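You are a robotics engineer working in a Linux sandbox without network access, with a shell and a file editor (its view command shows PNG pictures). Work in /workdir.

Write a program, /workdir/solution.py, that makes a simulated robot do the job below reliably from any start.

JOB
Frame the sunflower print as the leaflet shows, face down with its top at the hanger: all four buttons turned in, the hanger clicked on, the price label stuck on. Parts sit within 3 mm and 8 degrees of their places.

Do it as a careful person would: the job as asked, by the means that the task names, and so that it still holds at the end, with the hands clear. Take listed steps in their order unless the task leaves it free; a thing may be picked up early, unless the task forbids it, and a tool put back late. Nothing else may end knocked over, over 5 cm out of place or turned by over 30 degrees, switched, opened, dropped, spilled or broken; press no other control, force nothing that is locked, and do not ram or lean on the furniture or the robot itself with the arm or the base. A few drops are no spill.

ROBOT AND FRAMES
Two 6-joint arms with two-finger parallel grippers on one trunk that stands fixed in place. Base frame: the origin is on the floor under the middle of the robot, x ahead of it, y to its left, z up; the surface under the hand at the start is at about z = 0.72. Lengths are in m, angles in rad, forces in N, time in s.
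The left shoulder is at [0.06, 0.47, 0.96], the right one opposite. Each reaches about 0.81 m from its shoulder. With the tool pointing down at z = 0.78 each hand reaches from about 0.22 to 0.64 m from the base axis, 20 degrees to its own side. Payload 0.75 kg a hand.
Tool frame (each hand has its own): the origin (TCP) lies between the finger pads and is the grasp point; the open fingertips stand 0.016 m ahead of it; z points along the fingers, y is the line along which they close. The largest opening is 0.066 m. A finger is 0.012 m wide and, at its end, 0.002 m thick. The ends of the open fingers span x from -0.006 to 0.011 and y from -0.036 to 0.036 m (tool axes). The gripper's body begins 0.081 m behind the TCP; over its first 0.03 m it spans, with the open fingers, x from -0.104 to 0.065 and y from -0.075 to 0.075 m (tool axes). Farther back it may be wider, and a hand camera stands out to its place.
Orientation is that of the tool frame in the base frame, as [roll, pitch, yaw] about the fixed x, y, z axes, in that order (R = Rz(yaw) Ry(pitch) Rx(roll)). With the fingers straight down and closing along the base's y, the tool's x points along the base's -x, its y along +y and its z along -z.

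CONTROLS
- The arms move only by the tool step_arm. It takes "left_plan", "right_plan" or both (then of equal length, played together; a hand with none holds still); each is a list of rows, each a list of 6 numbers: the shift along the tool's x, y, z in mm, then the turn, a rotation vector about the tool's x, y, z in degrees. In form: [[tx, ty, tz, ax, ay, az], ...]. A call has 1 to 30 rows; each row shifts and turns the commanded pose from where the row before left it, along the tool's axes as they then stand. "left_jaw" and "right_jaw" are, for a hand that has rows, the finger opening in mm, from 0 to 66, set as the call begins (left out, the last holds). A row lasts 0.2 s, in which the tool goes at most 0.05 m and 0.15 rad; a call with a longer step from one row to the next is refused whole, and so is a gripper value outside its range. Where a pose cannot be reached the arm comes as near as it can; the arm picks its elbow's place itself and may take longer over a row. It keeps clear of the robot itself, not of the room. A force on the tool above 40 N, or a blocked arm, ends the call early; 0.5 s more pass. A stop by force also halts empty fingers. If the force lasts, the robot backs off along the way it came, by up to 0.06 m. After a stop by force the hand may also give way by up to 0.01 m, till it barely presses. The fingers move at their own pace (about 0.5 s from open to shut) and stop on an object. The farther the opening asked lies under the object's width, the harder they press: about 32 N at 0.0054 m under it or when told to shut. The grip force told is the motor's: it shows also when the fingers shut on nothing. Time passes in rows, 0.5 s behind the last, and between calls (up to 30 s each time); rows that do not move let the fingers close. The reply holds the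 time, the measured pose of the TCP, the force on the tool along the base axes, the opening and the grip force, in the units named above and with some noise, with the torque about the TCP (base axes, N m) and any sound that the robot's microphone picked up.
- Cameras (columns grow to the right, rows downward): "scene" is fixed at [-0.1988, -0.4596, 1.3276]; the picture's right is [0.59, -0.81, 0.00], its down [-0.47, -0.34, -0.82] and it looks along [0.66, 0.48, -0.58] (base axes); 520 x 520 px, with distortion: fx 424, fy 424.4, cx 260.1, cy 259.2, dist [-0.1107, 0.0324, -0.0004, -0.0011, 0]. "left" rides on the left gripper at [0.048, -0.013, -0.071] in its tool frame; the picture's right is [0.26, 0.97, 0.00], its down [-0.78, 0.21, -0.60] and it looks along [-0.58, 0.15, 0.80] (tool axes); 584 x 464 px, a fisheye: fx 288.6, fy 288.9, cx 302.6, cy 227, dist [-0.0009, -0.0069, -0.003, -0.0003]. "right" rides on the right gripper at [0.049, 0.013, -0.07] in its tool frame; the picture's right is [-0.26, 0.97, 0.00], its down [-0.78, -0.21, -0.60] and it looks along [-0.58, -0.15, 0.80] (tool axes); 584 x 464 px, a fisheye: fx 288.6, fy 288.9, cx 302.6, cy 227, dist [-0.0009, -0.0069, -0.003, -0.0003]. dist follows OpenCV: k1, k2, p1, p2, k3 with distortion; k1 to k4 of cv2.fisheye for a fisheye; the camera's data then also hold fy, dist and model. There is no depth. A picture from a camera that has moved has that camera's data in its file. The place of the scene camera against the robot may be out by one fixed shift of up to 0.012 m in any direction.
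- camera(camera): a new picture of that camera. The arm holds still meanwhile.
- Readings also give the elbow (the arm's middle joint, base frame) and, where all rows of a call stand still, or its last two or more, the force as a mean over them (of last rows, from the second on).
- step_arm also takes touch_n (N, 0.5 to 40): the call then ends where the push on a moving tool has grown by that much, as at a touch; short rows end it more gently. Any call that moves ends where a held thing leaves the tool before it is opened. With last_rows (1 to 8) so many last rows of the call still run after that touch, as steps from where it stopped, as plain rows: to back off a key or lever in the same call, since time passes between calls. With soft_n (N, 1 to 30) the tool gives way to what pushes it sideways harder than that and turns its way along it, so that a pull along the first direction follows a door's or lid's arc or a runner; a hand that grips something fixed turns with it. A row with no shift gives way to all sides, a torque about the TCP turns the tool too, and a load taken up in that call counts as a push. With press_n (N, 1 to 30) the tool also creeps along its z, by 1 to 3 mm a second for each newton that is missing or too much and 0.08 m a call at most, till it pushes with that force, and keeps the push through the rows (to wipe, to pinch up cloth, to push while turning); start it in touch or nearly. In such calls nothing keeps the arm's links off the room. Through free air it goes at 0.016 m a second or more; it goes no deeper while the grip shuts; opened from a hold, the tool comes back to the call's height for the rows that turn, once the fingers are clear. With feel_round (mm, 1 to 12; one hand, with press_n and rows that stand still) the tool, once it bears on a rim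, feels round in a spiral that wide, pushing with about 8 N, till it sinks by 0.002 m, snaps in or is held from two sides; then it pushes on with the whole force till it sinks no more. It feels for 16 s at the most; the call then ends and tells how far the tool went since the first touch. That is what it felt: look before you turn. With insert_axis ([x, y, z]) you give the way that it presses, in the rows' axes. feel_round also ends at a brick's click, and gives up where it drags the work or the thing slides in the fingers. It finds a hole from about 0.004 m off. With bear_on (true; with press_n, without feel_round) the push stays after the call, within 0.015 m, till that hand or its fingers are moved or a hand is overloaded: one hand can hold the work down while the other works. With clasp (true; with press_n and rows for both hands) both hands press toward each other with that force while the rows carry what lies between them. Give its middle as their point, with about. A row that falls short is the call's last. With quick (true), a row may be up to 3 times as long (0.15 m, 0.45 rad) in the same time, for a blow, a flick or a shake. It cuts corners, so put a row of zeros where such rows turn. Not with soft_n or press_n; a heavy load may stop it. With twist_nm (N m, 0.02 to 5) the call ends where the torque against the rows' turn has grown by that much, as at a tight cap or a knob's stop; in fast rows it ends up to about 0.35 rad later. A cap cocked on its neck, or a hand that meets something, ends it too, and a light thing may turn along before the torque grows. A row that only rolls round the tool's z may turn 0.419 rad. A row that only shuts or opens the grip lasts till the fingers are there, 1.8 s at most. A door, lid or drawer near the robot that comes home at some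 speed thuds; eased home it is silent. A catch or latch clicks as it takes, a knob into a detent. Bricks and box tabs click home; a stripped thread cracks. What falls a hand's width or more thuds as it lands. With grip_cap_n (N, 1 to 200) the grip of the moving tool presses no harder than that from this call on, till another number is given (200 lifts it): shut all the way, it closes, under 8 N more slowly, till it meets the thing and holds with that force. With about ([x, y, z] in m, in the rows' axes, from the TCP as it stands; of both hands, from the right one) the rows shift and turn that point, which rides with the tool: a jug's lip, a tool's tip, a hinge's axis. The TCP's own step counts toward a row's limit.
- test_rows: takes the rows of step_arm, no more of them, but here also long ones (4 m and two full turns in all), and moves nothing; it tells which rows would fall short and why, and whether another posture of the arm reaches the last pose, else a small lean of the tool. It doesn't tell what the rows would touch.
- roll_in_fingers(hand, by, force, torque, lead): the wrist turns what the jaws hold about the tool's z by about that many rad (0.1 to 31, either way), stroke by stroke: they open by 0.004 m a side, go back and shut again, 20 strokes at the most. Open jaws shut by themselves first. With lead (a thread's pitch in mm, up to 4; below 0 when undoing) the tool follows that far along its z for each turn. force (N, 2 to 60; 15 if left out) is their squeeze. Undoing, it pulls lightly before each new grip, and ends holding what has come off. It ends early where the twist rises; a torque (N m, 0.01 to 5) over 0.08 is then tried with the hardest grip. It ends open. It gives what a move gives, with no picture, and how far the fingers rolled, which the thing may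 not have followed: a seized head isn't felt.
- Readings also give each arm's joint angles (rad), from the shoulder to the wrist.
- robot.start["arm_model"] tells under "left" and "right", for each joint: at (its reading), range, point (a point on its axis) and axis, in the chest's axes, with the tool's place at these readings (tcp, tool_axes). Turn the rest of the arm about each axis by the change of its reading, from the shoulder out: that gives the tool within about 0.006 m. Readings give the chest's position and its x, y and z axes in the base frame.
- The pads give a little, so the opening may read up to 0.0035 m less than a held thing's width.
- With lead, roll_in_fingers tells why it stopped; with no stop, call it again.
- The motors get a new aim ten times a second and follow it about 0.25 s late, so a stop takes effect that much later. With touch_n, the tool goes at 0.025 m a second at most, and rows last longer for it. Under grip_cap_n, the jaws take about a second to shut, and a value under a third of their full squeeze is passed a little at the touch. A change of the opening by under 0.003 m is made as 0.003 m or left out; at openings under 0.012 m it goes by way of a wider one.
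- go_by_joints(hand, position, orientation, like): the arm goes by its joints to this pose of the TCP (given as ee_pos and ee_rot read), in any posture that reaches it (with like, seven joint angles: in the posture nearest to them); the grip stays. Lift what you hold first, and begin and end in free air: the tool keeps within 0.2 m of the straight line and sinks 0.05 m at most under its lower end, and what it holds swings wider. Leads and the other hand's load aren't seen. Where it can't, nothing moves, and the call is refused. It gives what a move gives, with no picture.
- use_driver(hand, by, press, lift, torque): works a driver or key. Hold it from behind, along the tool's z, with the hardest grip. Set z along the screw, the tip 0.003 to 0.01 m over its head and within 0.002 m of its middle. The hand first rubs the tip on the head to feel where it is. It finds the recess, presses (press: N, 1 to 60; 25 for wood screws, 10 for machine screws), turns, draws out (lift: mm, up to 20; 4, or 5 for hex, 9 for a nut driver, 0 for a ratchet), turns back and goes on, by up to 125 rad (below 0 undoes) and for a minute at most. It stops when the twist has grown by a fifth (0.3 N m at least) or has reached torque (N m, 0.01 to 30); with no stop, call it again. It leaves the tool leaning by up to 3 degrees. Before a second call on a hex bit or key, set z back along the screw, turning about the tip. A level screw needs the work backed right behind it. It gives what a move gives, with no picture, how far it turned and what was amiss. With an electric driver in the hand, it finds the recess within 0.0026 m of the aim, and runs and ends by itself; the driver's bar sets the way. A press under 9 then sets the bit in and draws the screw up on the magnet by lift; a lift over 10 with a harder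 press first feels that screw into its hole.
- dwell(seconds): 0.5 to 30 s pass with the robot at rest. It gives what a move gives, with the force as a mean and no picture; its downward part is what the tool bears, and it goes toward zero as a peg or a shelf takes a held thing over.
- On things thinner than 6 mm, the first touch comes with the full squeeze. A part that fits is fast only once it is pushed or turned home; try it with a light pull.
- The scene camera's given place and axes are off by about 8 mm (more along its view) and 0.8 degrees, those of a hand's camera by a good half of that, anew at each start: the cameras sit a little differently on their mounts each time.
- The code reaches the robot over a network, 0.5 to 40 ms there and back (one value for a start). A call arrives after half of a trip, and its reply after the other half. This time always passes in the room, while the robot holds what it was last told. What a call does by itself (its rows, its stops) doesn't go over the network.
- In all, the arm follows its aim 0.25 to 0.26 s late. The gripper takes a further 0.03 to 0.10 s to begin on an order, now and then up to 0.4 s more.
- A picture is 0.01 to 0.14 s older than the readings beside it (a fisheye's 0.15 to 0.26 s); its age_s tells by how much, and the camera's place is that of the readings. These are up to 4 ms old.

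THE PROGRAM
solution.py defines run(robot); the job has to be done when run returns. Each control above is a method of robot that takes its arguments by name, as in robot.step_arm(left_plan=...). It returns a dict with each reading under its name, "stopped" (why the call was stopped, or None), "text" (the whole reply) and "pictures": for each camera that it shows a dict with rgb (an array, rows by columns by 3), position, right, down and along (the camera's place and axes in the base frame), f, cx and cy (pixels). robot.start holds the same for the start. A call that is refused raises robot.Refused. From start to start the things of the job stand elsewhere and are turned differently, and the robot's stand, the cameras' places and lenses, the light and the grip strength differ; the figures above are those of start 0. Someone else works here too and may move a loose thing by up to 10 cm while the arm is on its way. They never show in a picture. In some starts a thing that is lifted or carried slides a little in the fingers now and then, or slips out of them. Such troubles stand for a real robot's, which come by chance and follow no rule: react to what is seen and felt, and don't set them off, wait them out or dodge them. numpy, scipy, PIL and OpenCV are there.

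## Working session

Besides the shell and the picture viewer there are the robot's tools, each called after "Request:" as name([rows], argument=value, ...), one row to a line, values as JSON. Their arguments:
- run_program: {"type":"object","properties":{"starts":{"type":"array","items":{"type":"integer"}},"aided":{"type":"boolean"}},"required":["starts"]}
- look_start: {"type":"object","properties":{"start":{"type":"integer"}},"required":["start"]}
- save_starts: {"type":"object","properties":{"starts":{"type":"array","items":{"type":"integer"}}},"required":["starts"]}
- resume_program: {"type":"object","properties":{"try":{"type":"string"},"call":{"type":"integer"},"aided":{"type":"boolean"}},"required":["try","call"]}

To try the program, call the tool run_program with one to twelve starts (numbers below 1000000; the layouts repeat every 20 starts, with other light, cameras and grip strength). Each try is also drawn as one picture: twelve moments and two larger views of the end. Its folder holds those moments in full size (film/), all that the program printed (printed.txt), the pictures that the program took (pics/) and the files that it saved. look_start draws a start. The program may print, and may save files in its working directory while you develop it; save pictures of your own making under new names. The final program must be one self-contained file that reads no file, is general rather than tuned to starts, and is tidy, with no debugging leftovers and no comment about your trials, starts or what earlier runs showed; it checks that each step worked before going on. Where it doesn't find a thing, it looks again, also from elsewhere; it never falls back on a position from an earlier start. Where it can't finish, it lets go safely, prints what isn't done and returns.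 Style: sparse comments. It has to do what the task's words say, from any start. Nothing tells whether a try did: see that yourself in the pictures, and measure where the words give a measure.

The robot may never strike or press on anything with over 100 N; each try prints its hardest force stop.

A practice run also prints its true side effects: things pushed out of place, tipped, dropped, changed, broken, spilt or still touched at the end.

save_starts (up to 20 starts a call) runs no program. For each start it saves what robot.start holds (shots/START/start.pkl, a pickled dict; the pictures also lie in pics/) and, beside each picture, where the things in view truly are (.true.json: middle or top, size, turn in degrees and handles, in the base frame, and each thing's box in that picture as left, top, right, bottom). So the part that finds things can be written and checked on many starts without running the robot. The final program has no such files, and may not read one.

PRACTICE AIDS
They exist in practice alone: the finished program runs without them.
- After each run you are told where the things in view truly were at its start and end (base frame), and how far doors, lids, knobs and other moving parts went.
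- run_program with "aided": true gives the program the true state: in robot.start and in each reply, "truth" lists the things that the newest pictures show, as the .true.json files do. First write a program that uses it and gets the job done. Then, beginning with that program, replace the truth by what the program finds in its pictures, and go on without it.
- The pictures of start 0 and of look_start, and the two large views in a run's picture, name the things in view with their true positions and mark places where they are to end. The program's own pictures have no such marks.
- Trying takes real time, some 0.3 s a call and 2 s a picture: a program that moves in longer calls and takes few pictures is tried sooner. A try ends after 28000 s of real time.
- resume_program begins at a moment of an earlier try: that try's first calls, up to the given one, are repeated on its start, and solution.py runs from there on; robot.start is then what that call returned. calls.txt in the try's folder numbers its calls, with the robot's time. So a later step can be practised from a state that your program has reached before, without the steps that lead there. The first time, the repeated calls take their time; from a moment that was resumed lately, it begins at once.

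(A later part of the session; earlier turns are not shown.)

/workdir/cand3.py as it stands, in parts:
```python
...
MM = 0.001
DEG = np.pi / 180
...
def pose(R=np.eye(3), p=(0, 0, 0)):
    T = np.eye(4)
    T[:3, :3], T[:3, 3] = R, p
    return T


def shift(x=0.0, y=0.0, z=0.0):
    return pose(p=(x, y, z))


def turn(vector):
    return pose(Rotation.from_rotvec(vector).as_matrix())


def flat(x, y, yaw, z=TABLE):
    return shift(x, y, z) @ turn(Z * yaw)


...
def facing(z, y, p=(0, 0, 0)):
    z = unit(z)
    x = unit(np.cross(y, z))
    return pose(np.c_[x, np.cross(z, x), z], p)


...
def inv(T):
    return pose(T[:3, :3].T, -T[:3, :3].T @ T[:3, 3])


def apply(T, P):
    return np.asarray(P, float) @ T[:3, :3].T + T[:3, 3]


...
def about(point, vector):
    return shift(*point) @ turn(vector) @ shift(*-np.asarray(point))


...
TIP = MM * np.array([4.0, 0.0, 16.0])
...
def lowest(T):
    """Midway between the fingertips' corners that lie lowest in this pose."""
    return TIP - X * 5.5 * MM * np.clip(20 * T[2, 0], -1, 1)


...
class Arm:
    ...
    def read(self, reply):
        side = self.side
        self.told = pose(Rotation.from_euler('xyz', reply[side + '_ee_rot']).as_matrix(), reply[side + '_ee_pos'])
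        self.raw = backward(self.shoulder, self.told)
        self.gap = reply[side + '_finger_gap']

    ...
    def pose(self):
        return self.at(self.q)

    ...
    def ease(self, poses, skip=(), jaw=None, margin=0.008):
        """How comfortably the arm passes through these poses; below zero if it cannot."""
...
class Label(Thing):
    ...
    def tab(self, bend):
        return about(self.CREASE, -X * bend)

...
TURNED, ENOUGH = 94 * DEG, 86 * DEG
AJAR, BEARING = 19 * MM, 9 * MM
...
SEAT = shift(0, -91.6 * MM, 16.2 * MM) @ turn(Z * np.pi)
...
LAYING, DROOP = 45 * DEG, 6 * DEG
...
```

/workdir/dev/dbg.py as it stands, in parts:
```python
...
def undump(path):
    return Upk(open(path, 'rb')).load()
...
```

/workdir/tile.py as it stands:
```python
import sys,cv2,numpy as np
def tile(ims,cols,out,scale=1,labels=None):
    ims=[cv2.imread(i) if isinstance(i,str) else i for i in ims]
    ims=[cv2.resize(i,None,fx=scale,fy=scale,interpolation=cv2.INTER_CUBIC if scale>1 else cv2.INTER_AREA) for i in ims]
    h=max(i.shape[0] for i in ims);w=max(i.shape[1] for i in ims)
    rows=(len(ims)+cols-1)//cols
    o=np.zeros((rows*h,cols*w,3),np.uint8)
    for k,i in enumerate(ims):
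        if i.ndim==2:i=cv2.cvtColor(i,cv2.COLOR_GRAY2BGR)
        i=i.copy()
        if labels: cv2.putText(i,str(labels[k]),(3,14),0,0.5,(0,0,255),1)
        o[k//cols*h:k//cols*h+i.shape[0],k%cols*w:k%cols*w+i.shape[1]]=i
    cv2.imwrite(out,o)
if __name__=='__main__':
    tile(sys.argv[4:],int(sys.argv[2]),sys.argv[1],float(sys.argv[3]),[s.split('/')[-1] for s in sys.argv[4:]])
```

```bash
cd /workdir && cat > t78.py <<'EOF'
exec(open('/workdir/lib.py').read())
note=lambda *a:None
job=undump('/workdir/runs/116_start260/hanger_taken.pkl')[0]; hl=job.left.load; job.left.load=None
j2=undump('/workdir/runs/116_start260/label_taken.pkl')[0]; ll=j2.right.load
frame=job.frame; L,R=job.arms
for y in (0,):
  for x in (0.405,0.45,0.48,0.5,0.52,0.54,0.555):
    frame.pose=flat(x,y,-90*DEG); row=[]
    for button in job.buttons:
        o=[]
        for arm, half, lean in itertools.product(job.arms, (1, -1), (0, 15, -15, 25, -25, 35, -35)):
            hold = shift((12 - lean / 15) * MM, 0, 3.5 * MM) @ turn(Y * lean * DEG) @ facing(-Z, Y * half)
            hold = hold @ shift(*-TIP) @ shift(z=-5 * MM * abs(np.sin(lean * DEG)))
            arc = [frame.pose @ button.seat @ turn(Z * angle) @ hold for angle in np.linspace(0, TURNED, 5)]
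            o.append(arm.ease([shift(z=0.04) @ arc[0], *arc, shift(z=0.04) @ arc[-1]], [frame], AJAR, margin=0))
        row.append(max(o))
    h=L.ease([frame.pose@SEAT@shift(z=k*MM)@inv(hl[1]) for k in (30,2)],[frame],0.02,0)
    def dabs(spots,jaw):
        o=[]
        for arm, lean, half in itertools.product(job.arms, (0, 15, 25, 35, 45), (1, -1)):
            touch = turn(X * lean * DEG) @ facing(-Z, X * half); touch = touch @ shift(*-lowest(touch))
            o.append(arm.ease([frame.pose @ shift(*spot + Z * h) @ touch for spot in spots for h in (0.04, 0)], [frame], jaw, margin=0))
        return max(o)
    label=job.label
    def hand(height, raised=LAYING + DROOP):
        return frame.pose @ flat(0,0, frame.floor + height * MM) @ about(label.HEAD, -X * raised) @ label.tab(LAYING + DROOP - raised) @ inv(ll[1])
    lab=R.ease([hand(25),hand(0),hand(2,0)],[frame],0,0)
    touch = turn(Z * 13 * DEG) @ turn(-Y * 45 * DEG) @ facing(-Z, -X)
    pb=L.ease([frame.pose @ shift(-0.052, 0.04, z) @ touch @ shift(*-lowest(touch)) for z in (0.045, 0.006)],[frame],0,0)
    sides = [turn(Z * k * np.pi / 2) @ shift(0, -out * MM, 16 * MM) for k, out in enumerate((109, 84, 109, 84))]; pu=[]
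    for spot in sides:
        o=[]
        for arm,half,lean in itertools.product(job.arms,(1,-1),range(0,51,10)):
            t=spot @ turn(X * lean * DEG) @ facing(-Z, X * half); t=t@shift(*-lowest(t))
            o.append(arm.ease([shift(z=h)@frame.pose@t for h in (0.04,0)],[frame],0.056,-4*MM))
        pu.append(max(o))
    print(x,y,'buttons',np.round(row,2),'hanger %.2f click %.2f label %.2f peel %.2f press %.2f'%(h,dabs([apply(SEAT,11*MM*Z)],0.012),lab,pb,dabs([np.array([0,k*MM,frame.floor]) for k in (31,-31)],0.026)),'push',np.round(pu,2))
EOF
python t78.py
```

```text
0.405 0 buttons [0.35 0.64 0.63 0.49] hanger -0.06 click 0.64 label -1.00 peel 0.30 press 0.39 push [ 0.62  0.7  -1.    0.71]
0.45 0 buttons [-1.    0.56  0.54  0.36] hanger -0.02 click 0.60 label -1.00 peel 0.30 press 0.31 push [ 0.59  0.65 -1.    0.65]
0.48 0 buttons [-1.    0.5   0.52 -1.  ] hanger 0.36 click 0.56 label -1.00 peel 0.24 press 0.25 push [ 0.56  0.58 -1.    0.58]
0.5 0 buttons [-1.    0.45  0.46 -1.  ] hanger 0.39 click 0.54 label -1.00 peel 0.19 press -1.00 push [ 0.54  0.54 -1.    0.53]
0.52 0 buttons [-1.    0.39  0.4  -1.  ] hanger 0.37 click 0.51 label -1.00 peel 0.13 press -1.00 push [ 0.51  0.49 -1.    0.48]
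0.54 0 buttons [-1.    0.31  0.36 -1.  ] hanger 0.35 click 0.48 label -1.00 peel -1.00 press -1.00 push [ 0.48  0.43 -1.    0.42]
0.555 0 buttons [-1.  -1.   0.3 -1. ] hanger 0.33 click 0.45 label -1.00 peel -1.00 press -1.00 push [ 0.46  0.38 -1.    0.38]
```

```bash
cd /workdir && ls && cat build.sh && wc -l src/* && cat src/e_job.py
```

```text
__pycache__
build.sh
cand1.py
cand2.py
cand3.py
crop.py
dev
devlib.py
ed.py
err13.pkl
fake.py
from.sh
kept.py
kl.py
lib.py
lint.py
meas.py
meas2.py
n.sh
notes.sh
pics
runs
shots
sim.py
solution.py
src
src_v1
src_v2
src_v3
src_v4
src_v5
src_v6
src_v7
start0
strip.py
sum.py
t1.py
t10.py
t11.py
t12.py
t13.py
t14.py
t15.py
t16.py
t17.py
t18.py
t19.py
t2.py
t20.py
t21.py
t22.py
t23.py
t24.py
t25.py
t26.py
t27.py
t28.py
t29.py
t3.py
t30.py
t31.py
t32.py
t33.py
t34.py
t35.py
t36.py
t37.py
t38.py
t39.py
t4.py
t40.py
t41.py
t42.py
t43.py
t44.py
t45.py
t46.py
t47.py
t48.py
t49.py
t5.py
t50.py
t51.py
t52.py
t53.py
t54.py
t55.py
t56.py
t57.py
t58.py
t59.py
t6.py
t60.py
t61.py
t62.py
t63.py
t64.py
t65.py
t66.py
t67.py
t68.py
t69.py
t7.py
t70.py
t71.py
t72.py
t73.py
t74.py
t75.py
t76.py
t77.py
t78.py
t8.py
t9.py
tile.py
truth.py
v
#!/bin/bash
# build.sh [experiment]
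cd /workdir
if [ -n "$1" ]; then cat src/[a-z]*.py dev/dbg.py dev/$1.py > solution.py; else python strip.py; fi
python -m py_compile solution.py
  130 src/a_geom.py
  341 src/b_arm.py
  269 src/c_vision.py
  286 src/d_things.py
  266 src/e_job.py
  307 src/f_sheets.py
   60 src/g_buttons.py
  202 src/h_hanger.py
  211 src/i_label.py
   87 src/z_run.py
 2159 total


# ---------------------------------------------------------------- finding things and moving the frame

FILLING, HANGING = flat(0.405, 0, -90 * DEG), flat(0.48, -0.005, -90 * DEG)
FACING = np.arange(-150, -29, 6) * DEG
LOOSE = np.repeat([0.02, 0.1], 3)
SNUG = np.repeat([5 * MM, 0.02], 3)


class Job:
    def __init__(self, robot):
        self.frame = Frame()
        self.unseen = Thing('unseen part of the table', [block(150, 900, -600, 600, 0, 165),
                                                        block(620, 900, -330, 350, 0, 275)], flat(0, 0, 0))
        self.sheets = [Sheet('glass pane', 2, (-1, 1, 0), glass_tint, laid=(-0.7, 1, 0)),
                       Sheet('window mat', 2, (-0.3, 0, 1), mat_tint, (68, 114)),
                       Print('sunflower print', 2, (-0.5, 0, 1), print_tint),
                       Sheet('backing board', 3, (0.6, -1, 0), backing_tint, laid=(0.8, -0.1, -0.7))]
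        self.buttons = [Button('bottom', -10, 85.8, 180), Button('top', 41.8, -85.8, 0),
                        Button('right', 60.6, -12, 90), Button('left', -60.6, 12, -90)]
        self.hanger, self.label, self.feeder, self.leaflet = Hanger(), Label(), Feeder(), Leaflet()
        things = [self.frame, self.unseen, self.hanger, self.feeder, self.leaflet, *self.sheets]
        things += [sheet.holder for sheet in self.sheets]
        self.left, self.right = self.arms = [Arm(robot, side, things) for side in ('left', 'right')]
        self.left.other, self.right.other = self.right, self.left

    @property
    def empty_hands(self):
        return [arm for arm in self.arms if not arm.load]


def best(options, what):
    """The option with the highest merit, which comes first in each; none will do whose merit is not above zero."""
    merit, *choice = max(options, key=lambda option: option[0])
    note('best', what, merit)
    if merit <= 0:
        raise Trouble('the %s is out of reach' % what)
    return choice


def withdraw(job):
    """Back both hands out of the work, empty ones with open fingers, and take them aside."""
    for arm in job.arms:
        if arm.pose[2, 3] < TABLE + 0.2:
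            with suppress(Trouble):
                if not arm.load:
                    arm.grip(min(arm.gap + 0.015, OPEN))
                arm.line(shift(z=0.03) @ arm.pose @ shift(z=0 if arm.load else -0.02), free=False)
    for arm in job.arms:
        with suppress(Trouble):
            arm.park()


def sight_frame(frame, view, radius, yaws):
    """Measure the frame from one view; tells whether it was seen well enough for the calibration."""
    before = frame.pose
    score, frame.pose = search(frame, [view], frame.centre, radius, yaws, 4 * MM)
    share = fit(frame, [view], LOOSE, (12, 8, 5, 3, 2, 1.5))
    note('sight', view.arm.side, score, share, frame.centre)
    if score < 0.5 or share < 0.65 or not view.sees(view.project(apply(frame.pose, frame.PLATE))).any():
        frame.pose = before
    return frame.pose is not before


def learn_arm(job, arm, sightings):
    """Look at the frame from many sides, to learn the arm's errors and where its fingers are. Returns the views."""
    frame, views, good = job.frame, [], 0
    for side, rise, roll in ((140, 65, 1), (95, 55, 2.4), (90, 75, 0), (175, 55, 0.8), (150, 75, -1),
                             (120, 60, 1.5), (160, 60, 0), (110, 70, 0.5)):
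        arm.travel(arm.vantage(frame.centre, side * DEG * arm.sign, rise * DEG, 0.28, -roll * arm.sign), OPEN)
        views.append(arm.look())
        swing, radius = (8, 0.06) if good else (88, 0.2)
        if sight_frame(frame, views[-1], radius, yaw_of(frame.pose) + np.arange(-swing, swing + 1, 4) * DEG):
            sightings.append((arm, views[-1].raw, inv(views[-1].pose) @ frame.pose, frame.firmness))
            calibrate(job.arms, sightings, frame)
            good += 1
        if good == 5:
            break
    if good < 3:
        raise Trouble('the frame was not found')
    arm.outline = finger_mount(arm, views)
    if calibrate(job.arms, sightings, frame) > 9:
        raise Trouble('the frame did not keep its place while it was measured')
    return views


def look_around(arm):
    views = []
    for x, y, side, rise in ((0.5, 0.32, 175, 50), (0.55, 0.3, 140, 55), (0.34, 0.25, 170, 80)):
        arm.travel(arm.vantage(np.array([x, y * arm.sign, 0.76]), side * DEG * arm.sign, rise * DEG, 0.3), OPEN)
        views.append(arm.look())
    arm.park()
    return views


def locate(thing, views):
    thing.stand(search(thing, views, (0.52, 0), (0.3, 0.5), FACING, 5 * MM)[1])
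    note('stock', thing.name, thing.centre, yaw_of(thing.pose) / DEG)


def plate_shows(frame, T, views):
    """How bright the hanger's plate would be in the views if the frame lay like that."""
    plate = apply(T, outline(corners(36, 6, frame.TOP, -91.6))[0])
    pixels = [view.project(plate) for view in views]
    return np.median(np.concatenate([sample(view.colours()[0], uv)[view.sees(uv)] for view, uv in zip(views, pixels)] + [[0]]))


def survey(job):
    """Calibrate both arms and find roughly where the upright things stand."""
    frame, views, sightings = job.frame, [], []
    frame.pose = flat(0.43, 0, -90 * DEG)
    for arm in job.arms:
        arm.forget()
        arm.sync()
    job.right.park()
    for arm in job.arms:
        views += learn_arm(job, arm, sightings) + look_around(arm)
    for view in views:
        view.place()
    for thing in (*job.sheets, job.feeder, job.leaflet):
        locate(thing, views)
    frame.stand(max((frame.pose @ turn(Z * half) for half in (0, np.pi)), key=lambda T: plate_shows(frame, T, views)))
    job.unseen.known = False


def overlook(job, arm, margin=0.02):
    frame = job.frame
    arm.travel(arm.vantage(apply(frame.pose, outline(corners(151, 150, 16, 25), 0.02)[0]),
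                           yaw_of(frame.pose) + (90 + 70 * arm.sign) * DEG, 68 * DEG, 0.18, margin=margin), OPEN)


def seek_frame(frame, views, radius, swing, blockers=()):
    """How well the frame's colours are found in the views, and two guesses of its place: by them, and by its edges."""
    yaws = yaw_of(frame.pose) + np.arange(-swing, swing + 1, 4) * DEG
    score, found = search(frame, views, frame.centre, radius, yaws, 3 * MM, 0.1)
    frame.pose = found
    fit(frame, views, SNUG, (40, 28, 18, 12), blockers)
    return score, [found, frame.pose]


def spot_frame(frame, view, radius=0.03, swing=20):
    """Measure the frame near where it was; tells whether it was seen."""
    before, fits = frame.pose, []
    score, found = seek_frame(frame, [view], radius, swing)
    for frame.pose in (before, *found):
        fits.append((fit(frame, [view], SNUG, (12, 8, 5, 3, 2, 1.5)), frame.pose))
    share, frame.pose = max(fits, key=lambda option: option[0])
    note('frame', score, [round(float(f[0]), 2) for f in fits], frame.centre / MM, yaw_of(frame.pose) / DEG)
    keep(view, [frame])
    if score < 0.55 or share < 0.3:
        frame.pose = before
    return frame.pose is not before


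def find_frame(job, arm):
    frame = job.frame
    for side, distance, radius, swing in ((160, 0.22, 0.05, 20), (140, 0.3, 0.14, 60), (100, 0.34, 0.2, 60)):
        edge = apply(frame.pose, outline(corners(151, 201, 16), 0.03)[0])
        arm.travel(arm.vantage(edge, side * DEG * arm.sign, 68 * DEG, distance), OPEN)
        view = arm.look()
        if spot_frame(frame, view, radius, swing):
            return view
    raise Trouble('the frame was not found')


def check_frame(job, arm):
    view = arm.look()
    if not spot_frame(job.frame, view):
        raise Trouble('the frame is no longer where it was')
    return view


def move_frame(job, goal):
    """Take the frame by a side rail and slide it to the goal."""
    frame, options = job.frame, []
    z = max(7.5, frame.floor / MM + 0.5)
    for arm, x, y, lean, half in itertools.product(job.empty_hands, (-63.5, 63.5), (-48, 48), (0, -20, 20), (1, -1)):
        hold = facing(heading(np.pi / 2, (lean - 90) * DEG), X * half, MM * np.array([x, y, z])) @ shift(*-TIP)
        poses = [shift(z=h) @ T @ hold for T in (frame.pose, goal) for h in (0.06, 0)]
        options.append((arm.ease(poses, [frame], 0.045, margin=0.004) * (1 - abs(lean) / 100), arm, hold))
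    arm, hold = best(options, frame.name)
    arm.other.park()
    arm.travel(arm.joints(shift(z=0.06) @ frame.pose @ hold), OPEN)
    check_frame(job, arm)
    for height in (0.022, 0):
        arm.line(shift(z=height) @ frame.pose @ hold, 0.008, 0.045)
        arm.settle(shift(z=height) @ frame.pose @ hold, within=MM, tries=5)
    arm.grip(0.015)
    if arm.gap > 0.018:
        arm.line(shift(z=2 * MM) @ goal @ hold, free=False)
        frame.pose = goal
    arm.grip(0.045)
    arm.line(shift(z=0.06) @ arm.pose)
    return arm


def slide(job, thing, spots, goal):
    """Slide a thing to the goal with both fingertips, set behind it or pressed on it at one of the spots.
    A spot's y points the way that the fingers push."""
    options = []
    for arm, (spot, merit), half, lean in itertools.product(job.empty_hands, spots, (1, -1), range(0, 51, 10)):
        touch = spot @ turn(X * lean * DEG) @ facing(-Z, X * half)
        touch = touch @ shift(*-lowest(touch))
        poses = [shift(z=h) @ T @ touch for T in (thing.pose, goal) for h in (0.04, 0)]
        options.append((arm.ease(poses, [thing], 0.056, margin=-4 * MM) * merit * (1 - lean / 70), arm, touch))
    arm, touch = best(options, thing.name)
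    arm.other.park()
    arm.travel(arm.joints(shift(z=0.04) @ thing.pose @ touch), OPEN)
    if thing is job.frame:
        check_frame(job, arm)
    start, down, there, away = (shift(z=h * MM) @ T @ touch for T, h in ((thing.pose, 6), (thing.pose, -7), (goal, -7), (goal, 40)))
    arm.line(start, jaw=0.056)
    arm.settle(start, within=1.5 * MM, tries=4)
    arm.through(between([start, down, there], 0.004), free=False)
    thing.pose = goal
    arm.line(away)
    return arm


def push_frame(job, goal):
    """Push the full frame, whose rails can no longer be gripped, from the side that faces away from the goal.
    Where that side is out of reach, drag it by its backing."""
    way = change(job.frame.pose, goal)
    sides = [turn(Z * k * np.pi / 2) @ shift(0, -out * MM, 16 * MM) for k, out in enumerate((109, 84, 109, 84))]
    side = max(sides, key=lambda T: T[:3, 1] @ way[:3])
    spots = [(side @ shift(x=0.022 * np.clip(way[5] / (10 * DEG), -1, 1)), 1)]
    spots += [(pose(T[:3, :3], job.frame.floor * Z), 0.01) for T in sides]
    return slide(job, job.frame, spots, goal @ shift(*7 * MM * side[:3, 1]))


def place_frame(job, goal, off, turned):
    """Bring the frame to a working place, unless it is within so many mm and degrees of it."""
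    frame = job.frame
    for _ in range(6):
        way = change(frame.pose, goal)
        if length(way[:2]) < off * MM and abs(way[5]) < turned * DEG:
            return
        arm = push_frame(job, goal) if frame.filled == job.sheets else move_frame(job, goal)
        find_frame(job, arm)
        arm.park()
    raise Trouble('the frame did not come to its working place')


def dab(job, spots, jaw, forces):
    """Press on spots of the frame with both fingertips, which stand apart along its width."""
    frame, options = job.frame, []
    for arm, lean, half in itertools.product(job.arms, (0, 15, 25, 35, 45), (1, -1)):
        touch = turn(X * lean * DEG) @ facing(-Z, X * half)
        touch = touch @ shift(*-lowest(touch))
        poses = [frame.pose @ shift(*spot + Z * h) @ touch for spot in spots for h in (0.04, 0)]
        options.append((arm.ease(poses, [frame], jaw, margin=0) * (1 - lean / 50), arm, touch))
    arm, touch = best(options, 'spot to press')
    arm.other.park()
    arm.travel(arm.joints(frame.pose @ shift(*spots[0] + Z * 0.04) @ touch), OPEN)
    check_frame(job, arm)
    for spot in spots:
        above, down = (frame.pose @ shift(*spot + Z * h) @ touch for h in (8 * MM, -1.5 * MM))
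        arm.line(above, 0.006, jaw)
        arm.settle(above, within=MM, tries=4)
        arm.line(down, 0.003, free=False)
        arm.press(forces)
        note('dab', ROBOT[0].prev[arm.side + '_ft_force'], change(down, arm.pose)[:3] / MM, arm.snapped)
        arm.line(above, 0.004, free=False)
    arm.line(shift(z=0.035) @ above)
    return arm
```

```bash
cd /workdir && cat src/z_run.py && cat src/i_label.py
```

```text
# ---------------------------------------------------------------- the whole job

def attempt(job, step, *things):
    """Do a step. If it goes wrong, draw back, look where the frame is now, and do it again."""
    for tries_left in (3, 2, 1, 0):
        try:
            return step(job, *things)
        except (Trouble, ValueError, IndexError, np.linalg.LinAlgError) as trouble:
            note('TROUBLE', step.__name__, trouble, '' if isinstance(trouble, Trouble) else traceback.format_exc())
            if not tries_left:
                raise Trouble(trouble) from trouble
            print('Trying again, since %s.' % trouble)
        withdraw(job)
        if job.frame.known:
            with suppress(Trouble):
                find_frame(job, job.empty_hands[0])
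            withdraw(job)


def look_over(job):
    """Look at the finished frame with each camera, and see to any button that does not show as turned in."""
    frame, hanger, doubtful, hung = job.frame, job.hanger, list(job.buttons), False
    for arm in job.arms:
        view = find_frame(job, arm)
        arm.park()
        hanger.pose = frame.pose @ SEAT
        hung |= fit(hanger, [view], np.repeat([MM, 0.02], 3)) > 0.3
        note('hung', hung, fit(hanger, [view], np.repeat([MM, 0.02], 3)))
        for button in doubtful[:]:
            with suppress(Trouble):
                if button_angle(frame, button, view) > ENOUGH - 2 * DEG:
                    doubtful.remove(button)
    for button in doubtful:
        turn_button(job, button)
    if not hung:
        raise Trouble('the hanger is not seen on the frame')


def let_go(job):
    """Lower whatever is held until it rests, open the fingers and take the hands aside."""
    for arm in job.arms:
        if arm.load:
            with suppress(Trouble):
                thing, grip = arm.load
                if thing in job.sheets:
                    arm.travel(arm.joints(job.frame.pose @ laying(job.frame, thing, offset=Z * 0.035) @ inv(grip)))
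                    arm.line(shift(z=-0.032) @ arm.pose, free=False)
                    let_down(job, arm)
                elif thing is job.hanger:
                    lay_hanger(job, arm, thing.home)
                else:
                    arm.travel(arm.joints(shift(z=0.03) @ arm.source))
                    arm.line(arm.source, free=False)
            arm.load = None
    withdraw(job)


def agenda(job):
    """The steps in their order: what each is part of, what does it, and what that is given."""
    steps = [('finding the parts', survey), ('squaring the frame', place_frame, FILLING, 12, 5)]
    for sheet in job.sheets:
        laid = 'laying in the ' + sheet.name
        steps += [(laid, bring_sheet, sheet), (laid, seat_sheet, sheet), ('tidying up', put_back, sheet)]
    steps += [('turning in the ' + button.name, turn_button, button) for button in job.buttons]
    steps += [('clicking on the hanger', step) for step in (set_hanger, click_hanger)]
    steps += [('sticking on the label', step) for step in (set_label, press_label, check_label)]
    return steps + [('the last check', look_over)]


def run(robot):
    job = Job(robot)
    steps = agenda(job)
    for k, (_, step, *things) in enumerate(steps):
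        try:
            attempt(job, step, *things)
            checkpoint(job, 'step%d' % k)
        except Trouble as trouble:
            if step is put_back:
                print('Going on, though %s.' % trouble)
                withdraw(job)
                continue
            let_go(job)
            print('Stopped, since %s. Not done: %s.' % (trouble, ', '.join(dict.fromkeys(s[0] for s in steps[k:]))))
            return
    print('The print is framed.')


# ---------------------------------------------------------------- the label

LAYING, DROOP = 45 * DEG, 6 * DEG
NEAR_ENOUGH, SPREADING = MM * np.linspace(1.4, 2.2, 5), 0.6 * MM * Y
CLOSING = MM * np.array([66, 59, 52, 45, 38, 31, 25, 20, 15.5, 11.5, 7.5, 3.7, 0])
DANGLING = [4 * MM, 4 * MM, MM, 0.04, 0.015, 0.1]
ASKEW = [shift(y=y * MM) @ about(-Label.HEAD, X * angle * DEG) for angle in (0, 12) for y in (0, 6, -6, 12, -12)][1:]


def spot_label(job, view, radius):
    label, feeder = job.label, job.feeder
    score, T = search(feeder, [view], feeder.centre, radius, FACING, 3 * MM, 0.5)
    label.pose, label.held = T @ label.ON_FEEDER, False
    share = fit(label, [view], [0.01, 0.01, 0.003, 0.01, 0.01, 0.1], (10, 6, 4, 3, 2))
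    note('label', score, share, label.centre, yaw_of(label.pose) / DEG)
    keep(view, [label])
    tr('price label')
    if score < 0.5 or share < 0.7:
        return False
    label.pose = flat(*label.centre[:2], yaw_of(label.pose), label.centre[2])
    feeder.stand(flat(*(label.pose @ inv(label.ON_FEEDER))[:2, 3], yaw_of(label.pose)))
    return True


def find_label(job, arm):
    before = job.feeder.pose
    for side, distance, lost in ((-130, 0.16, False), (-170, 0.24, False), (-100, 0.3, False), (-130, 0.2, True)):
        with suppress(Trouble):
            if lost:
                locate(job.feeder, look_around(arm))
            edge = apply(job.feeder.pose @ Label.ON_FEEDER, corners(60, 85, 0))
            arm.travel(arm.vantage(edge, side * DEG, 65 * DEG, distance), OPEN)
            if spot_label(job, arm.look(), 0.12):
                return
    job.feeder.pose = before
    raise Trouble('the label was not found')


def scooping(label, slope, y, z, gap=OPEN):
    """The hand with its lower fingertip so many mm beyond and above the end of the flat tab."""
    tip = label.pose @ shift(0, y * MM, z * MM) @ shift(*-label.HEAD)
    return tip @ turn(-X * slope) @ shift(z=gap / 2) @ facing(Y, -Z) @ shift(*-TIP)


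def pinching(label, slope, gap):
    """The hand about the raised tab. While the fingers are wide, the lower one leans the tab back with its tip."""
    wide = min(gap / 0.025, 1)
    foot, rise = 24 + 6 * wide, 15 + 3 * wide
    return scooping(label, slope, foot - rise * np.cos(slope), rise * np.sin(slope), gap)


def scoop_way(label, slope, nearer=0.0):
    """The lower finger meets the tab's end while it rises, since a push along the label would tear it loose."""
    depth = min(14, OPEN / MM * np.cos(slope) - 2.5)
    first = nearer + depth / np.tan(slope) - 0.4 * (depth - 1) * (1 / np.tan(slope) + 0.17)
    level = first + 0.17 * (depth - 1)
    places = [(-3.5, 22), (-3.5, -3), (first, -depth), (level, -1), (level + 1.3, 5), (level + 4, 9.5), (level + 9, 12),
              (21 - 15 * np.cos(slope), 15 * np.sin(slope))]
    return [scooping(label, slope, *place) for place in places] + [pinching(label, slope, OPEN)]


def overhangs(label, view):
    """Whether the table shows beside the tab."""
    beside = view.project(apply(label.pose, MM * np.array([(x, -30, 0) for x in (-40, -32, 32, 40)])))
    note('beside', sample(view.colours()[2], beside))
    return sample(view.colours()[2], beside).min() < -0.25


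def lies_flat(label, view):
    before = label.pose
    share = fit(label, [view], [2 * MM, 2 * MM, MM, 0.01, 0.01, 0.02], (6, 4, 3, 2))
    note('flat', share, change(before, label.pose) / MM)
    keep(view, [label])
    tr('price label')
    label.pose = before
    return share >= 0.88


def take_label(job, arm):
    """Scoop the overhanging tab upright with the lower finger, pinch it and peel the label off.
    The fingers shut in small steps, so that the lower one keeps its place and does not ram the tab's edge."""
    label, slopes = job.label, np.arange(64, 81, 2) * DEG
    slope = next((slope for slope in slopes if arm.ease(scoop_way(label, slope), [job.feeder], OPEN, -3 * MM) > 0), slopes[-1])
    note('scoop', slope / DEG)
    for nearer in (0, 1.5, 3):
        arm.travel(arm.joints(scoop_way(label, slope)[0]), OPEN, 0.008)
        view = arm.look()
        if not spot_label(job, view, 0.015):
            raise Trouble('the label is no longer where it was')
        if not overhangs(label, view):
            raise Trouble('the label does not stand out from its feeder')
        _, beside, start, *rise = scoop_way(label, slope, nearer)
        arm.through(between([arm.pose, beside, start], 0.005))
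        arm.settle(start, TIP + Y * OPEN / 2, MM)
        arm.through(between([start, *rise], 0.002), free=False)
        if not lies_flat(label, arm.look()):
            break
    else:
        raise Trouble('the tab of the label did not rise')
    for jaw, gap in zip(CLOSING, CLOSING[1:]):
        hold = pinching(label, slope, gap)
        arm.line(hold, jaw=jaw, free=False)
    arm.grip(0)
    arm.load, arm.source, label.held = (label, inv(hold) @ label.pose @ label.tab(slope + DROOP)), hold, True
    lifted = label.pose @ shift(0, 0.025, 0.075) @ inv(label.pose) @ hold
    if not arm.line(lifted, 0.005, free=False):
        arm.line(lifted, 0.005, free=False)
    if lies_flat(label, arm.look()):
        arm.load = None
        raise Trouble('the label stayed on its feeder')
    note('label gap', arm.gap / MM)
    tr('price label')


def label_miss(job, arm):
    """How far the label lies from its place on the backing: along x and y, and turned."""
    frame, label, fits = job.frame, job.label, []
    view = check_frame(job, arm)
    for x, y in itertools.product((0, -6, 6), range(-18, 19, 6)):
        label.pose = frame.pose @ shift(x * MM, y * MM, frame.floor + 0.3 * MM)
        fits.append((fit(label, [view], [5 * MM, 5 * MM, 0.3 * MM, 0.01, 0.01, 0.1], (12, 8, 5, 3, 2)), label.pose))
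    share, label.pose = max(fits, key=lambda option: option[0])
    miss = change(frame.pose, label.pose)
    note('label miss', share, miss[:2] / MM, miss[5] / DEG)
    keep(view, [frame, label])
    trl()
    if share < 0.6:
        raise Trouble('the label does not lie on the backing')
    return miss[[0, 1, 5]]


def peel_back(job, arm, way):
    """Lift the label again by its tab, while the other hand leaves its post to hold the frame down."""
    other, post = arm.other, arm.other.q
    touch = turn(Z * 13 * DEG) @ turn(-Y * 45 * DEG) @ facing(-Z, -X)
    above, down = (job.frame.pose @ shift(-0.052, 0.04, z) @ touch @ shift(*-lowest(touch)) for z in (0.045, 0.006))
    other.travel(other.joints(above), 0, 0.005)
    other.line(down, 0.005, free=False)
    arm.through(way, free=False)
    other.line(above)
    other.travel(post, OPEN, 0.005)
    check_frame(job, other)


def lay_label(job, arm):
    """Set the label's far edge down, roll the rest down behind it and draw the finger out.
    While its tab is still held, a label that lies amiss is peeled up and laid again."""
    frame, label, other = job.frame, job.label, arm.other
    aim, across = MM * np.array([-1.2, -0.5, 0]), np.eye(4)

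    def hand(height, raised=LAYING + DROOP):
        return (across @ frame.pose @ flat(*aim, frame.floor + height * MM) @ about(label.HEAD, -X * raised)
                @ label.tab(LAYING + DROOP - raised) @ inv(arm.load[1]))

    arm.travel(arm.joints(hand(25)))
    above = apply(frame.pose, corners(104, 70, 16, 45))
    other.travel(other.vantage(above, yaw_of(frame.pose) + 130 * DEG, 85 * DEG, 0.16), OPEN)
    watch(job, arm, DANGLING, ASKEW)
    own = frame.pose
    check_frame(job, other)
    across = own @ inv(frame.pose)
    for enough in NEAR_ENOUGH:
        way = [hand(height) for height in (10, 8, 6, 4, 2, 0)]
        way += [hand(*step) for step in np.linspace((-2, LAYING + DROOP), (2, 0), 14)]
        back = way[::-1] + [hand(15), hand(20), hand(25)]
        arm.line(way[0], 0.004)
        arm.through(way, free=False)
        try:
            miss = label_miss(job, other) + SPREADING
            if length(miss[:2]) < enough and abs(miss[2]) < 5 * DEG:
                break
        except Trouble:
            peel_back(job, arm, back)
            raise
        peel_back(job, arm, back)
        aim -= miss * (1 if length(miss[:2]) > 4 * MM else 0.6)
    else:
        raise Trouble('the label did not come to lie in its place')
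    checkpoint(job, 'label_laid')
    arm.load, label.held = None, False
    arm.grip(0.012)
    out = shift(*-0.02 * frame.pose[:3, 1]) @ way[-1]
    arm.line(out, 0.003)
    arm.line(shift(z=0.05) @ out)
    label_miss(job, other)


def set_label(job):
    arm = job.right
    place_frame(job, HANGING, 40, 25)
    if not arm.load:
        arm.other.park()
        find_label(job, arm)
        take_label(job, arm)
        checkpoint(job, 'label_taken')
    lay_label(job, arm)


def press_label(job):
    dab(job, [np.array([0, y * MM, job.frame.floor]) for y in np.linspace(31.25, -31.25, 6)], 0.026, [10]).park()


def check_label(job):
    arm = job.right
    overlook(job, arm)
    miss = label_miss(job, arm)
    arm.park()
    if length(miss[:2]) > 3 * MM or abs(miss[2]) > 8 * DEG:
        raise Trouble('the label is stuck on %.0f mm and %.0f degrees off' % (length(miss[:2]) / MM, abs(miss[2]) / DEG))
```

```bash
cd /workdir && cat src/h_hanger.py && cat src/g_buttons.py && cat t78.py && cat dev/drag.py
```

```text
# ---------------------------------------------------------------- the hanger

SEAT = shift(0, -91.6 * MM, 16.2 * MM) @ turn(Z * np.pi)
LYING = [5 * MM, 3 * MM, 5 * MM, 0.02, 0.3, 0.02]
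GRIPPED = [0.2 * MM, 1.5 * MM, 1.5 * MM, 0.1, 0.005, 0.005]
ALL_ROUND = np.arange(0, 360, 10) * DEG


def pinch(lean, half, y, z):
    """The hand's pose on the hanger, closing along its plate and leaning from its z toward its y."""
    return facing(-heading(np.pi / 2, (90 - lean) * DEG), X * half, MM * np.array([0, y, z])) @ shift(*-TIP)


SLANTED = pinch(48, -1, 1.3, 10.2)
TIPPED = [about(9 * MM * Z, X * angle * DEG) @ shift(y=y * MM) for angle in (0, -12, -24, 12) for y in (0, -2.5, 2.5)][1:]


def centred(grip):
    """The nearest pose in the hand that lies squarely between the pads."""
    x, z = Y * np.sign(grip[1, 0]), unit(grip[:3, 2] * (1, 0, 1))
    return facing(z, np.cross(z, x), grip[:3, 3] * (1, 0, 1))


def spot_hanger(hanger, view, centre, radius):
    score, T = search(hanger, [view], centre, radius, ALL_ROUND, 1.5 * MM)
    fits = []
    for half in (0, np.pi):
        hanger.pose = T @ about(-5 * MM * Y, Z * half) @ hanger.ON_SIDE
        fits.append((fit(hanger, [view], LYING, (10, 6, 4, 3, 2, 1.5)), hanger.pose))
    share, T = max(fits, key=lambda option: option[0])
    hanger.pose = flat(*T[:2, 3], yaw_of(T), T[2, 3] - 5 * MM) @ hanger.ON_SIDE
    note('hanger', score, [round(float(f[0]), 2) for f in fits], apply(hanger.pose, 2.5 * MM * Z), yaw_of(hanger.pose) / DEG)
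    keep(view, [hanger])
    tr('picture hanger')
    hanger.known = score > 0.4 and share > 0.55
    return hanger.known


def glints(frame, view):
    """Places on the table with a patch of brass colour, the largest first."""
    xs, ys = np.arange(0.18, 0.65, 2 * MM), np.arange(-0.3, 0.5, 2 * MM)
    plane = np.stack(np.broadcast_arrays(xs[:, None], ys, TABLE + 5 * MM), -1)
    tint = sample(brass(view.colours()) * view.free, view.project(plane))
    tint *= length(plane - view.pose[:3, 3]) < 0.42
    tint *= outside(block(-76, 76, -101, 101, -50, 50), apply(inv(frame.pose), plane)) > 4 * MM
    mass = cv2.GaussianBlur(tint.astype(np.float32), (0, 0), 4)
    peaks = (mass == cv2.dilate(mass, np.ones((21, 21)))) & (mass > 0.06)
    note('glints', (plane[peaks][:, :2] / MM).round().tolist(), mass[peaks].round(2))
    keep(view, [])
    return plane[peaks][np.argsort(-mass[peaks])][:3]


def find_hanger(job, arm):
    hanger = job.hanger
    hanger.known = False
    for spot in ((0.34, 0.22), (0.34, 0.35), (0.45, 0.2), (0.3, 0.05)):
        arm.travel(arm.vantage(np.r_[spot, TABLE] + corners(160, 220, 0), np.pi, 65 * DEG, 0.24), OPEN)
        for place in glints(job.frame, arm.look()):
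            arm.travel(arm.vantage(place + corners(50, 50, 0), np.pi, 65 * DEG, 0.15), OPEN)
            if spot_hanger(hanger, arm.look(), place, 0.03):
                return
    raise Trouble('the hanger was not found')


def pinch_ease(job, arm, T, hold, jaw):
    """How comfortably the hanger is reached where it lies; the fingers may come close to what is around it."""
    down = shift(z=TABLE + 5 * MM - T[2, 3]) @ T @ hold
    return arm.ease([shift(z=0.03) @ down, down], [job.hanger], jaw, margin=-4 * MM)


def take_hanger(job, arm, hold, jaw):
    hanger = job.hanger
    arm.travel(arm.joints(shift(z=0.03) @ hanger.pose @ hold), OPEN, 0.012)
    if not spot_hanger(hanger, arm.look(), hanger.centre, 0.012):
        raise Trouble('the hanger is no longer where it was')
    goal = hanger.pose @ hold
    for height in (0.012, 0):
        arm.line(shift(z=height) @ goal, 0.005, jaw)
        arm.settle(shift(z=height) @ goal, within=0.7 * MM)
    arm.grip(0)
    note('gap', arm.gap / MM)
    if abs(arm.gap - (jaw - 0.016)) > 3 * MM:
        raise Trouble('the fingers missed the hanger')
    arm.load, hanger.home, hanger.known = (hanger, centred(inv(arm.pose) @ hanger.pose)), hanger.pose, False
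    arm.line(shift(z=0.04) @ goal, 0.008, free=False)


def lay_hanger(job, arm, goal):
    down = goal @ inv(arm.load[1])
    arm.travel(arm.joints(shift(z=0.035) @ down), margin=0.012)
    arm.line(shift(z=MM) @ down, 0.006, free=False)
    arm.load = None
    job.hanger.stand(goal)
    arm.grip(arm.gap + 0.016)
    arm.line(shift(z=0.03) @ down)
    arm.grip(OPEN)


def turn_hanger(job, arm):
    """Lay the hanger where it can be taken at a slant."""
    hanger, options = job.hanger, []
    for x, y, yaw, half in itertools.product((0.39, 0.41), (0.15, 0.17), (-90, -75), (1, -1)):
        goal, hold = flat(x, y + job.frame.centre[1], yaw * DEG) @ hanger.ON_SIDE, pinch(90, half, -2.5, 0.75)
        eases = [pinch_ease(job, arm, T, hold, 0.055) for T in (hanger.pose, goal)]
        options.append((min(*eases, pinch_ease(job, arm, goal, SLANTED, 0.037)), goal, hold))
    goal, hold = best(options, hanger.name)
    take_hanger(job, arm, hold, 0.055)
    lay_hanger(job, arm, goal)
    if not spot_hanger(hanger, arm.look(), hanger.centre, 0.02):
        raise Trouble('the hanger did not come to lie as it should')


def beside_seat(job, arm):
    seat = apply(job.frame.pose @ SEAT, corners(50, 20, 5))
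    arm.travel(arm.vantage(seat, yaw_of(job.frame.pose) + 20 * DEG, 35 * DEG, 0.16), OPEN)


def hanger_height(job, arm):
    """How far the hanger stands above its seat, as both cameras see it."""
    frame, hanger = job.frame, job.hanger
    hanger.pose = frame.pose @ SEAT @ shift(z=1.5 * MM)
    own, other = arm.look(), arm.other.look()
    shares = fit_together([frame, hanger], [SNUG, np.repeat([3 * MM, 0.1], 3)], own, other)
    note('placed', np.round(shares, 2), (change(frame.pose @ SEAT, hanger.pose) / MM).round(1))
    trl('picture hanger')
    keep(own, [frame, hanger])
    keep(other, [frame, hanger])
    if min(shares) < 0.4:
        raise Trouble('the hanger is not on its plate')
    return change(frame.pose @ SEAT, hanger.pose)[2]


def insert_hanger(job, arm):
    """Set the pegs into the holes of the frame's plate and let go."""
    frame, hanger = job.frame, job.hanger

    def hand(height):
        return frame.pose @ SEAT @ shift(z=height * MM) @ inv(arm.load[1])

    def lower(height, tries):
        arm.settle(hand(height), apply(arm.load[1], -6 * MM * Z), tries=tries)

    def measure():
        watch(job, arm, GRIPPED, TIPPED, 0.7)
        arm.load = (hanger, centred(arm.load[1]))
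        slipped = change(SLANTED @ shift(*TIP), inv(arm.load[1]) @ shift(*TIP))
        note('slipped', (slipped / MM).round(1))
        if length(slipped[:3]) > 5 * MM or length(slipped[3:]) > 15 * DEG:
            raise Trouble('the hanger has slid in the fingers')

    arm.snapped = arm.other.snapped = False
    arm.travel(arm.joints(hand(30)), margin=0.012)
    check_frame(job, arm)
    beside_seat(job, arm.other)
    measure()
    for _ in range(8):
        floor = arm.floor.copy()
        arm.line(hand(12), 0.004)
        for height in (12, 8):
            lower(height, 10)
            measure()
        for height in (5, 2):
            lower(height, 5)
        measure()
        arm.floor = floor
        note('to seat', (change(frame.pose @ SEAT, hanger.pose) / MM).round(1))
        if change(frame.pose @ SEAT, hanger.pose)[2] < 4.3 * MM:
            break
    else:
        raise Trouble('the pegs did not find their holes')
    arm.load = None
    arm.grip(0.05)
    arm.line(shift(z=0.035) @ arm.pose, 0.006)
    arm.grip(OPEN)
    if hanger_height(job, arm) > 4.3 * MM:
        raise Trouble('the pegs are not in their holes')


def set_hanger(job):
    hanger, arm = job.hanger, job.left
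    place_frame(job, HANGING, 18, 20)
    try:
        if not arm.load:
            find_hanger(job, arm)
            if pinch_ease(job, arm, hanger.pose, SLANTED, 0.037) < 0.1:
                turn_hanger(job, arm)
            take_hanger(job, arm, SLANTED, 0.037)
            checkpoint(job, 'hanger_taken')
        insert_hanger(job, arm)
    finally:
        if arm.load:
            arm.line(shift(z=0.02) @ arm.pose, free=False)
            lay_hanger(job, arm, hanger.home)


def click_hanger(job):
    dab(job, [apply(SEAT, 11 * MM * Z)], 0.012, range(10, 46, 5)).park()
    trl('picture hanger')
    if not job.left.snapped:
        raise Trouble('the hanger did not click')


# ---------------------------------------------------------------- the buttons

TURNED, ENOUGH = 94 * DEG, 86 * DEG
AJAR, BEARING = 19 * MM, 9 * MM


def button_angle(frame, button, view):
    """Measure the button; tells how far it is turned in."""
    seat, angles = frame.pose @ button.seat, np.arange(-21, 112, 3) * DEG
    tab = MM * np.array([(x, y, 1.5) for x in (8, 11, 14, 17) for y in (-2.5, 0, 2.5)]
                        + [(x, 0, z) for x in (9, 12, 15) for z in (5, 9)])
    uv = view.project(np.array([apply(seat @ turn(Z * angle), tab) for angle in angles]))
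    score = (sample(brass(view.colours()), uv) * view.sees(uv)).mean(1)
    button.pose = seat @ turn(Z * np.average(angles, weights=np.maximum(score - 0.7 * score.max(), 0) + 1e-9))
    share = fit(button, [view], [2 * MM, 2 * MM, 0.3 * MM, 0.002, 0.002, 0.2], (8, 5, 3, 2, 2))
    note('button', button.name, score.max(), share, yaw_of(inv(seat) @ button.pose) / DEG, 'true', ROBOT[0].truth.get(button.name.replace('button', 'turn button'), {}).get('now'))
    if score.max() < 0.4 or share < 0.5:
        raise Trouble('the %s is not seen' % button.name)
    return yaw_of(inv(seat) @ button.pose)


def turn_button(job, button):
    """Pinch the button's fin and turn it about its rivet, bearing down so that the frame stays."""
    frame, options = job.frame, []

    def look_from(angle):
        arm.travel(arm.joints(shift(z=0.04) @ frame.pose @ button.seat @ turn(Z * angle) @ hold), OPEN)
        return button_angle(frame, button, check_frame(job, arm))

    place_frame(job, FILLING, 45, 35)
    for arm, half, lean in itertools.product(job.arms, (1, -1), (0, 15, -15, 25, -25, 35, -35)):
        hold = shift((12 - lean / 15) * MM, 0, 3.5 * MM) @ turn(Y * lean * DEG) @ facing(-Z, Y * half)
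        hold = hold @ shift(*-TIP) @ shift(z=-5 * MM * abs(np.sin(lean * DEG)))
        arc = [frame.pose @ button.seat @ turn(Z * angle) @ hold for angle in np.linspace(0, TURNED, 5)]
        poses = [shift(z=0.04) @ arc[0], *arc, shift(z=0.04) @ arc[-1]]
        options.append((arm.ease(poses, [frame], AJAR, margin=0) * (1 - abs(lean) / 55), arm, hold))
    arm, hold = best(options, button.name)
    arm.other.park()
    angle = look_from(0)
    for more in (0, 3 * DEG, 6 * DEG, 9 * DEG):
        if angle > ENOUGH:
            break
        for height in (0.012, 0):
            arm.line(shift(z=height) @ button.pose @ hold, 0.005, AJAR)
            arm.settle(shift(z=height) @ button.pose @ hold, within=MM, tries=5)
        arm.grip(0)
        note('fin', arm.gap / MM)
        if arm.gap < 0.01:
            steps = np.linspace(0, TURNED + more - angle, 4 + int((TURNED - angle) / (6 * DEG)))
            arm.through([button.pose @ flat(0, 0, step, -BEARING) @ hold for step in (0, 0, *steps)], free=False)
        else:
            hold = shift(z=2 * MM) @ hold
        arm.grip(max(AJAR, arm.gap + 4 * MM))
        arm.line(shift(z=0.04) @ arm.pose)
        angle = look_from(np.pi / 2)
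    arm.park()
    if angle <= ENOUGH:
        raise Trouble('the %s did not turn in' % button.name)
exec(open('/workdir/lib.py').read())
note=lambda *a:None
job=undump('/workdir/runs/116_start260/hanger_taken.pkl')[0]; hl=job.left.load; job.left.load=None
j2=undump('/workdir/runs/116_start260/label_taken.pkl')[0]; ll=j2.right.load
frame=job.frame; L,R=job.arms
for y in (0,):
  for x in (0.405,0.45,0.48,0.5,0.52,0.54,0.555):
    frame.pose=flat(x,y,-90*DEG); row=[]
    for button in job.buttons:
        o=[]
        for arm, half, lean in itertools.product(job.arms, (1, -1), (0, 15, -15, 25, -25, 35, -35)):
            hold = shift((12 - lean / 15) * MM, 0, 3.5 * MM) @ turn(Y * lean * DEG) @ facing(-Z, Y * half)
            hold = hold @ shift(*-TIP) @ shift(z=-5 * MM * abs(np.sin(lean * DEG)))
            arc = [frame.pose @ button.seat @ turn(Z * angle) @ hold for angle in np.linspace(0, TURNED, 5)]
            o.append(arm.ease([shift(z=0.04) @ arc[0], *arc, shift(z=0.04) @ arc[-1]], [frame], AJAR, margin=0))
        row.append(max(o))
    h=L.ease([frame.pose@SEAT@shift(z=k*MM)@inv(hl[1]) for k in (30,2)],[frame],0.02,0)
    def dabs(spots,jaw):
        o=[]
        for arm, lean, half in itertools.product(job.arms, (0, 15, 25, 35, 45), (1, -1)):
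            touch = turn(X * lean * DEG) @ facing(-Z, X * half); touch = touch @ shift(*-lowest(touch))
            o.append(arm.ease([frame.pose @ shift(*spot + Z * h) @ touch for spot in spots for h in (0.04, 0)], [frame], jaw, margin=0))
        return max(o)
    label=job.label
    def hand(height, raised=LAYING + DROOP):
        return frame.pose @ flat(0,0, frame.floor + height * MM) @ about(label.HEAD, -X * raised) @ label.tab(LAYING + DROOP - raised) @ inv(ll[1])
    lab=R.ease([hand(25),hand(0),hand(2,0)],[frame],0,0)
    touch = turn(Z * 13 * DEG) @ turn(-Y * 45 * DEG) @ facing(-Z, -X)
    pb=L.ease([frame.pose @ shift(-0.052, 0.04, z) @ touch @ shift(*-lowest(touch)) for z in (0.045, 0.006)],[frame],0,0)
    sides = [turn(Z * k * np.pi / 2) @ shift(0, -out * MM, 16 * MM) for k, out in enumerate((109, 84, 109, 84))]; pu=[]
    for spot in sides:
        o=[]
        for arm,half,lean in itertools.product(job.arms,(1,-1),range(0,51,10)):
            t=spot @ turn(X * lean * DEG) @ facing(-Z, X * half); t=t@shift(*-lowest(t))
            o.append(arm.ease([shift(z=h)@frame.pose@t for h in (0.04,0)],[frame],0.056,-4*MM))
        pu.append(max(o))
    print(x,y,'buttons',np.round(row,2),'hanger %.2f click %.2f label %.2f peel %.2f press %.2f'%(h,dabs([apply(SEAT,11*MM*Z)],0.012),lab,pb,dabs([np.array([0,k*MM,frame.floor]) for k in (31,-31)],0.026)),'push',np.round(pu,2))
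@experiment
def run(robot):
    job = restore('/workdir/runs/116_start260/step17.pkl')
    for arm in job.arms:
        arm.read(robot.start); arm.jaw = OPEN
    for arm in job.arms:
        arm.sync()
    job.frame.pose = HANGING
    find_frame(job, job.left); withdraw(job)
    steps = agenda(job)
    for k, (_, step, *things) in list(enumerate(steps))[18:]:
        attempt(job, step, *things)
        checkpoint(job, 'step%d' % k)
    note('END')
```

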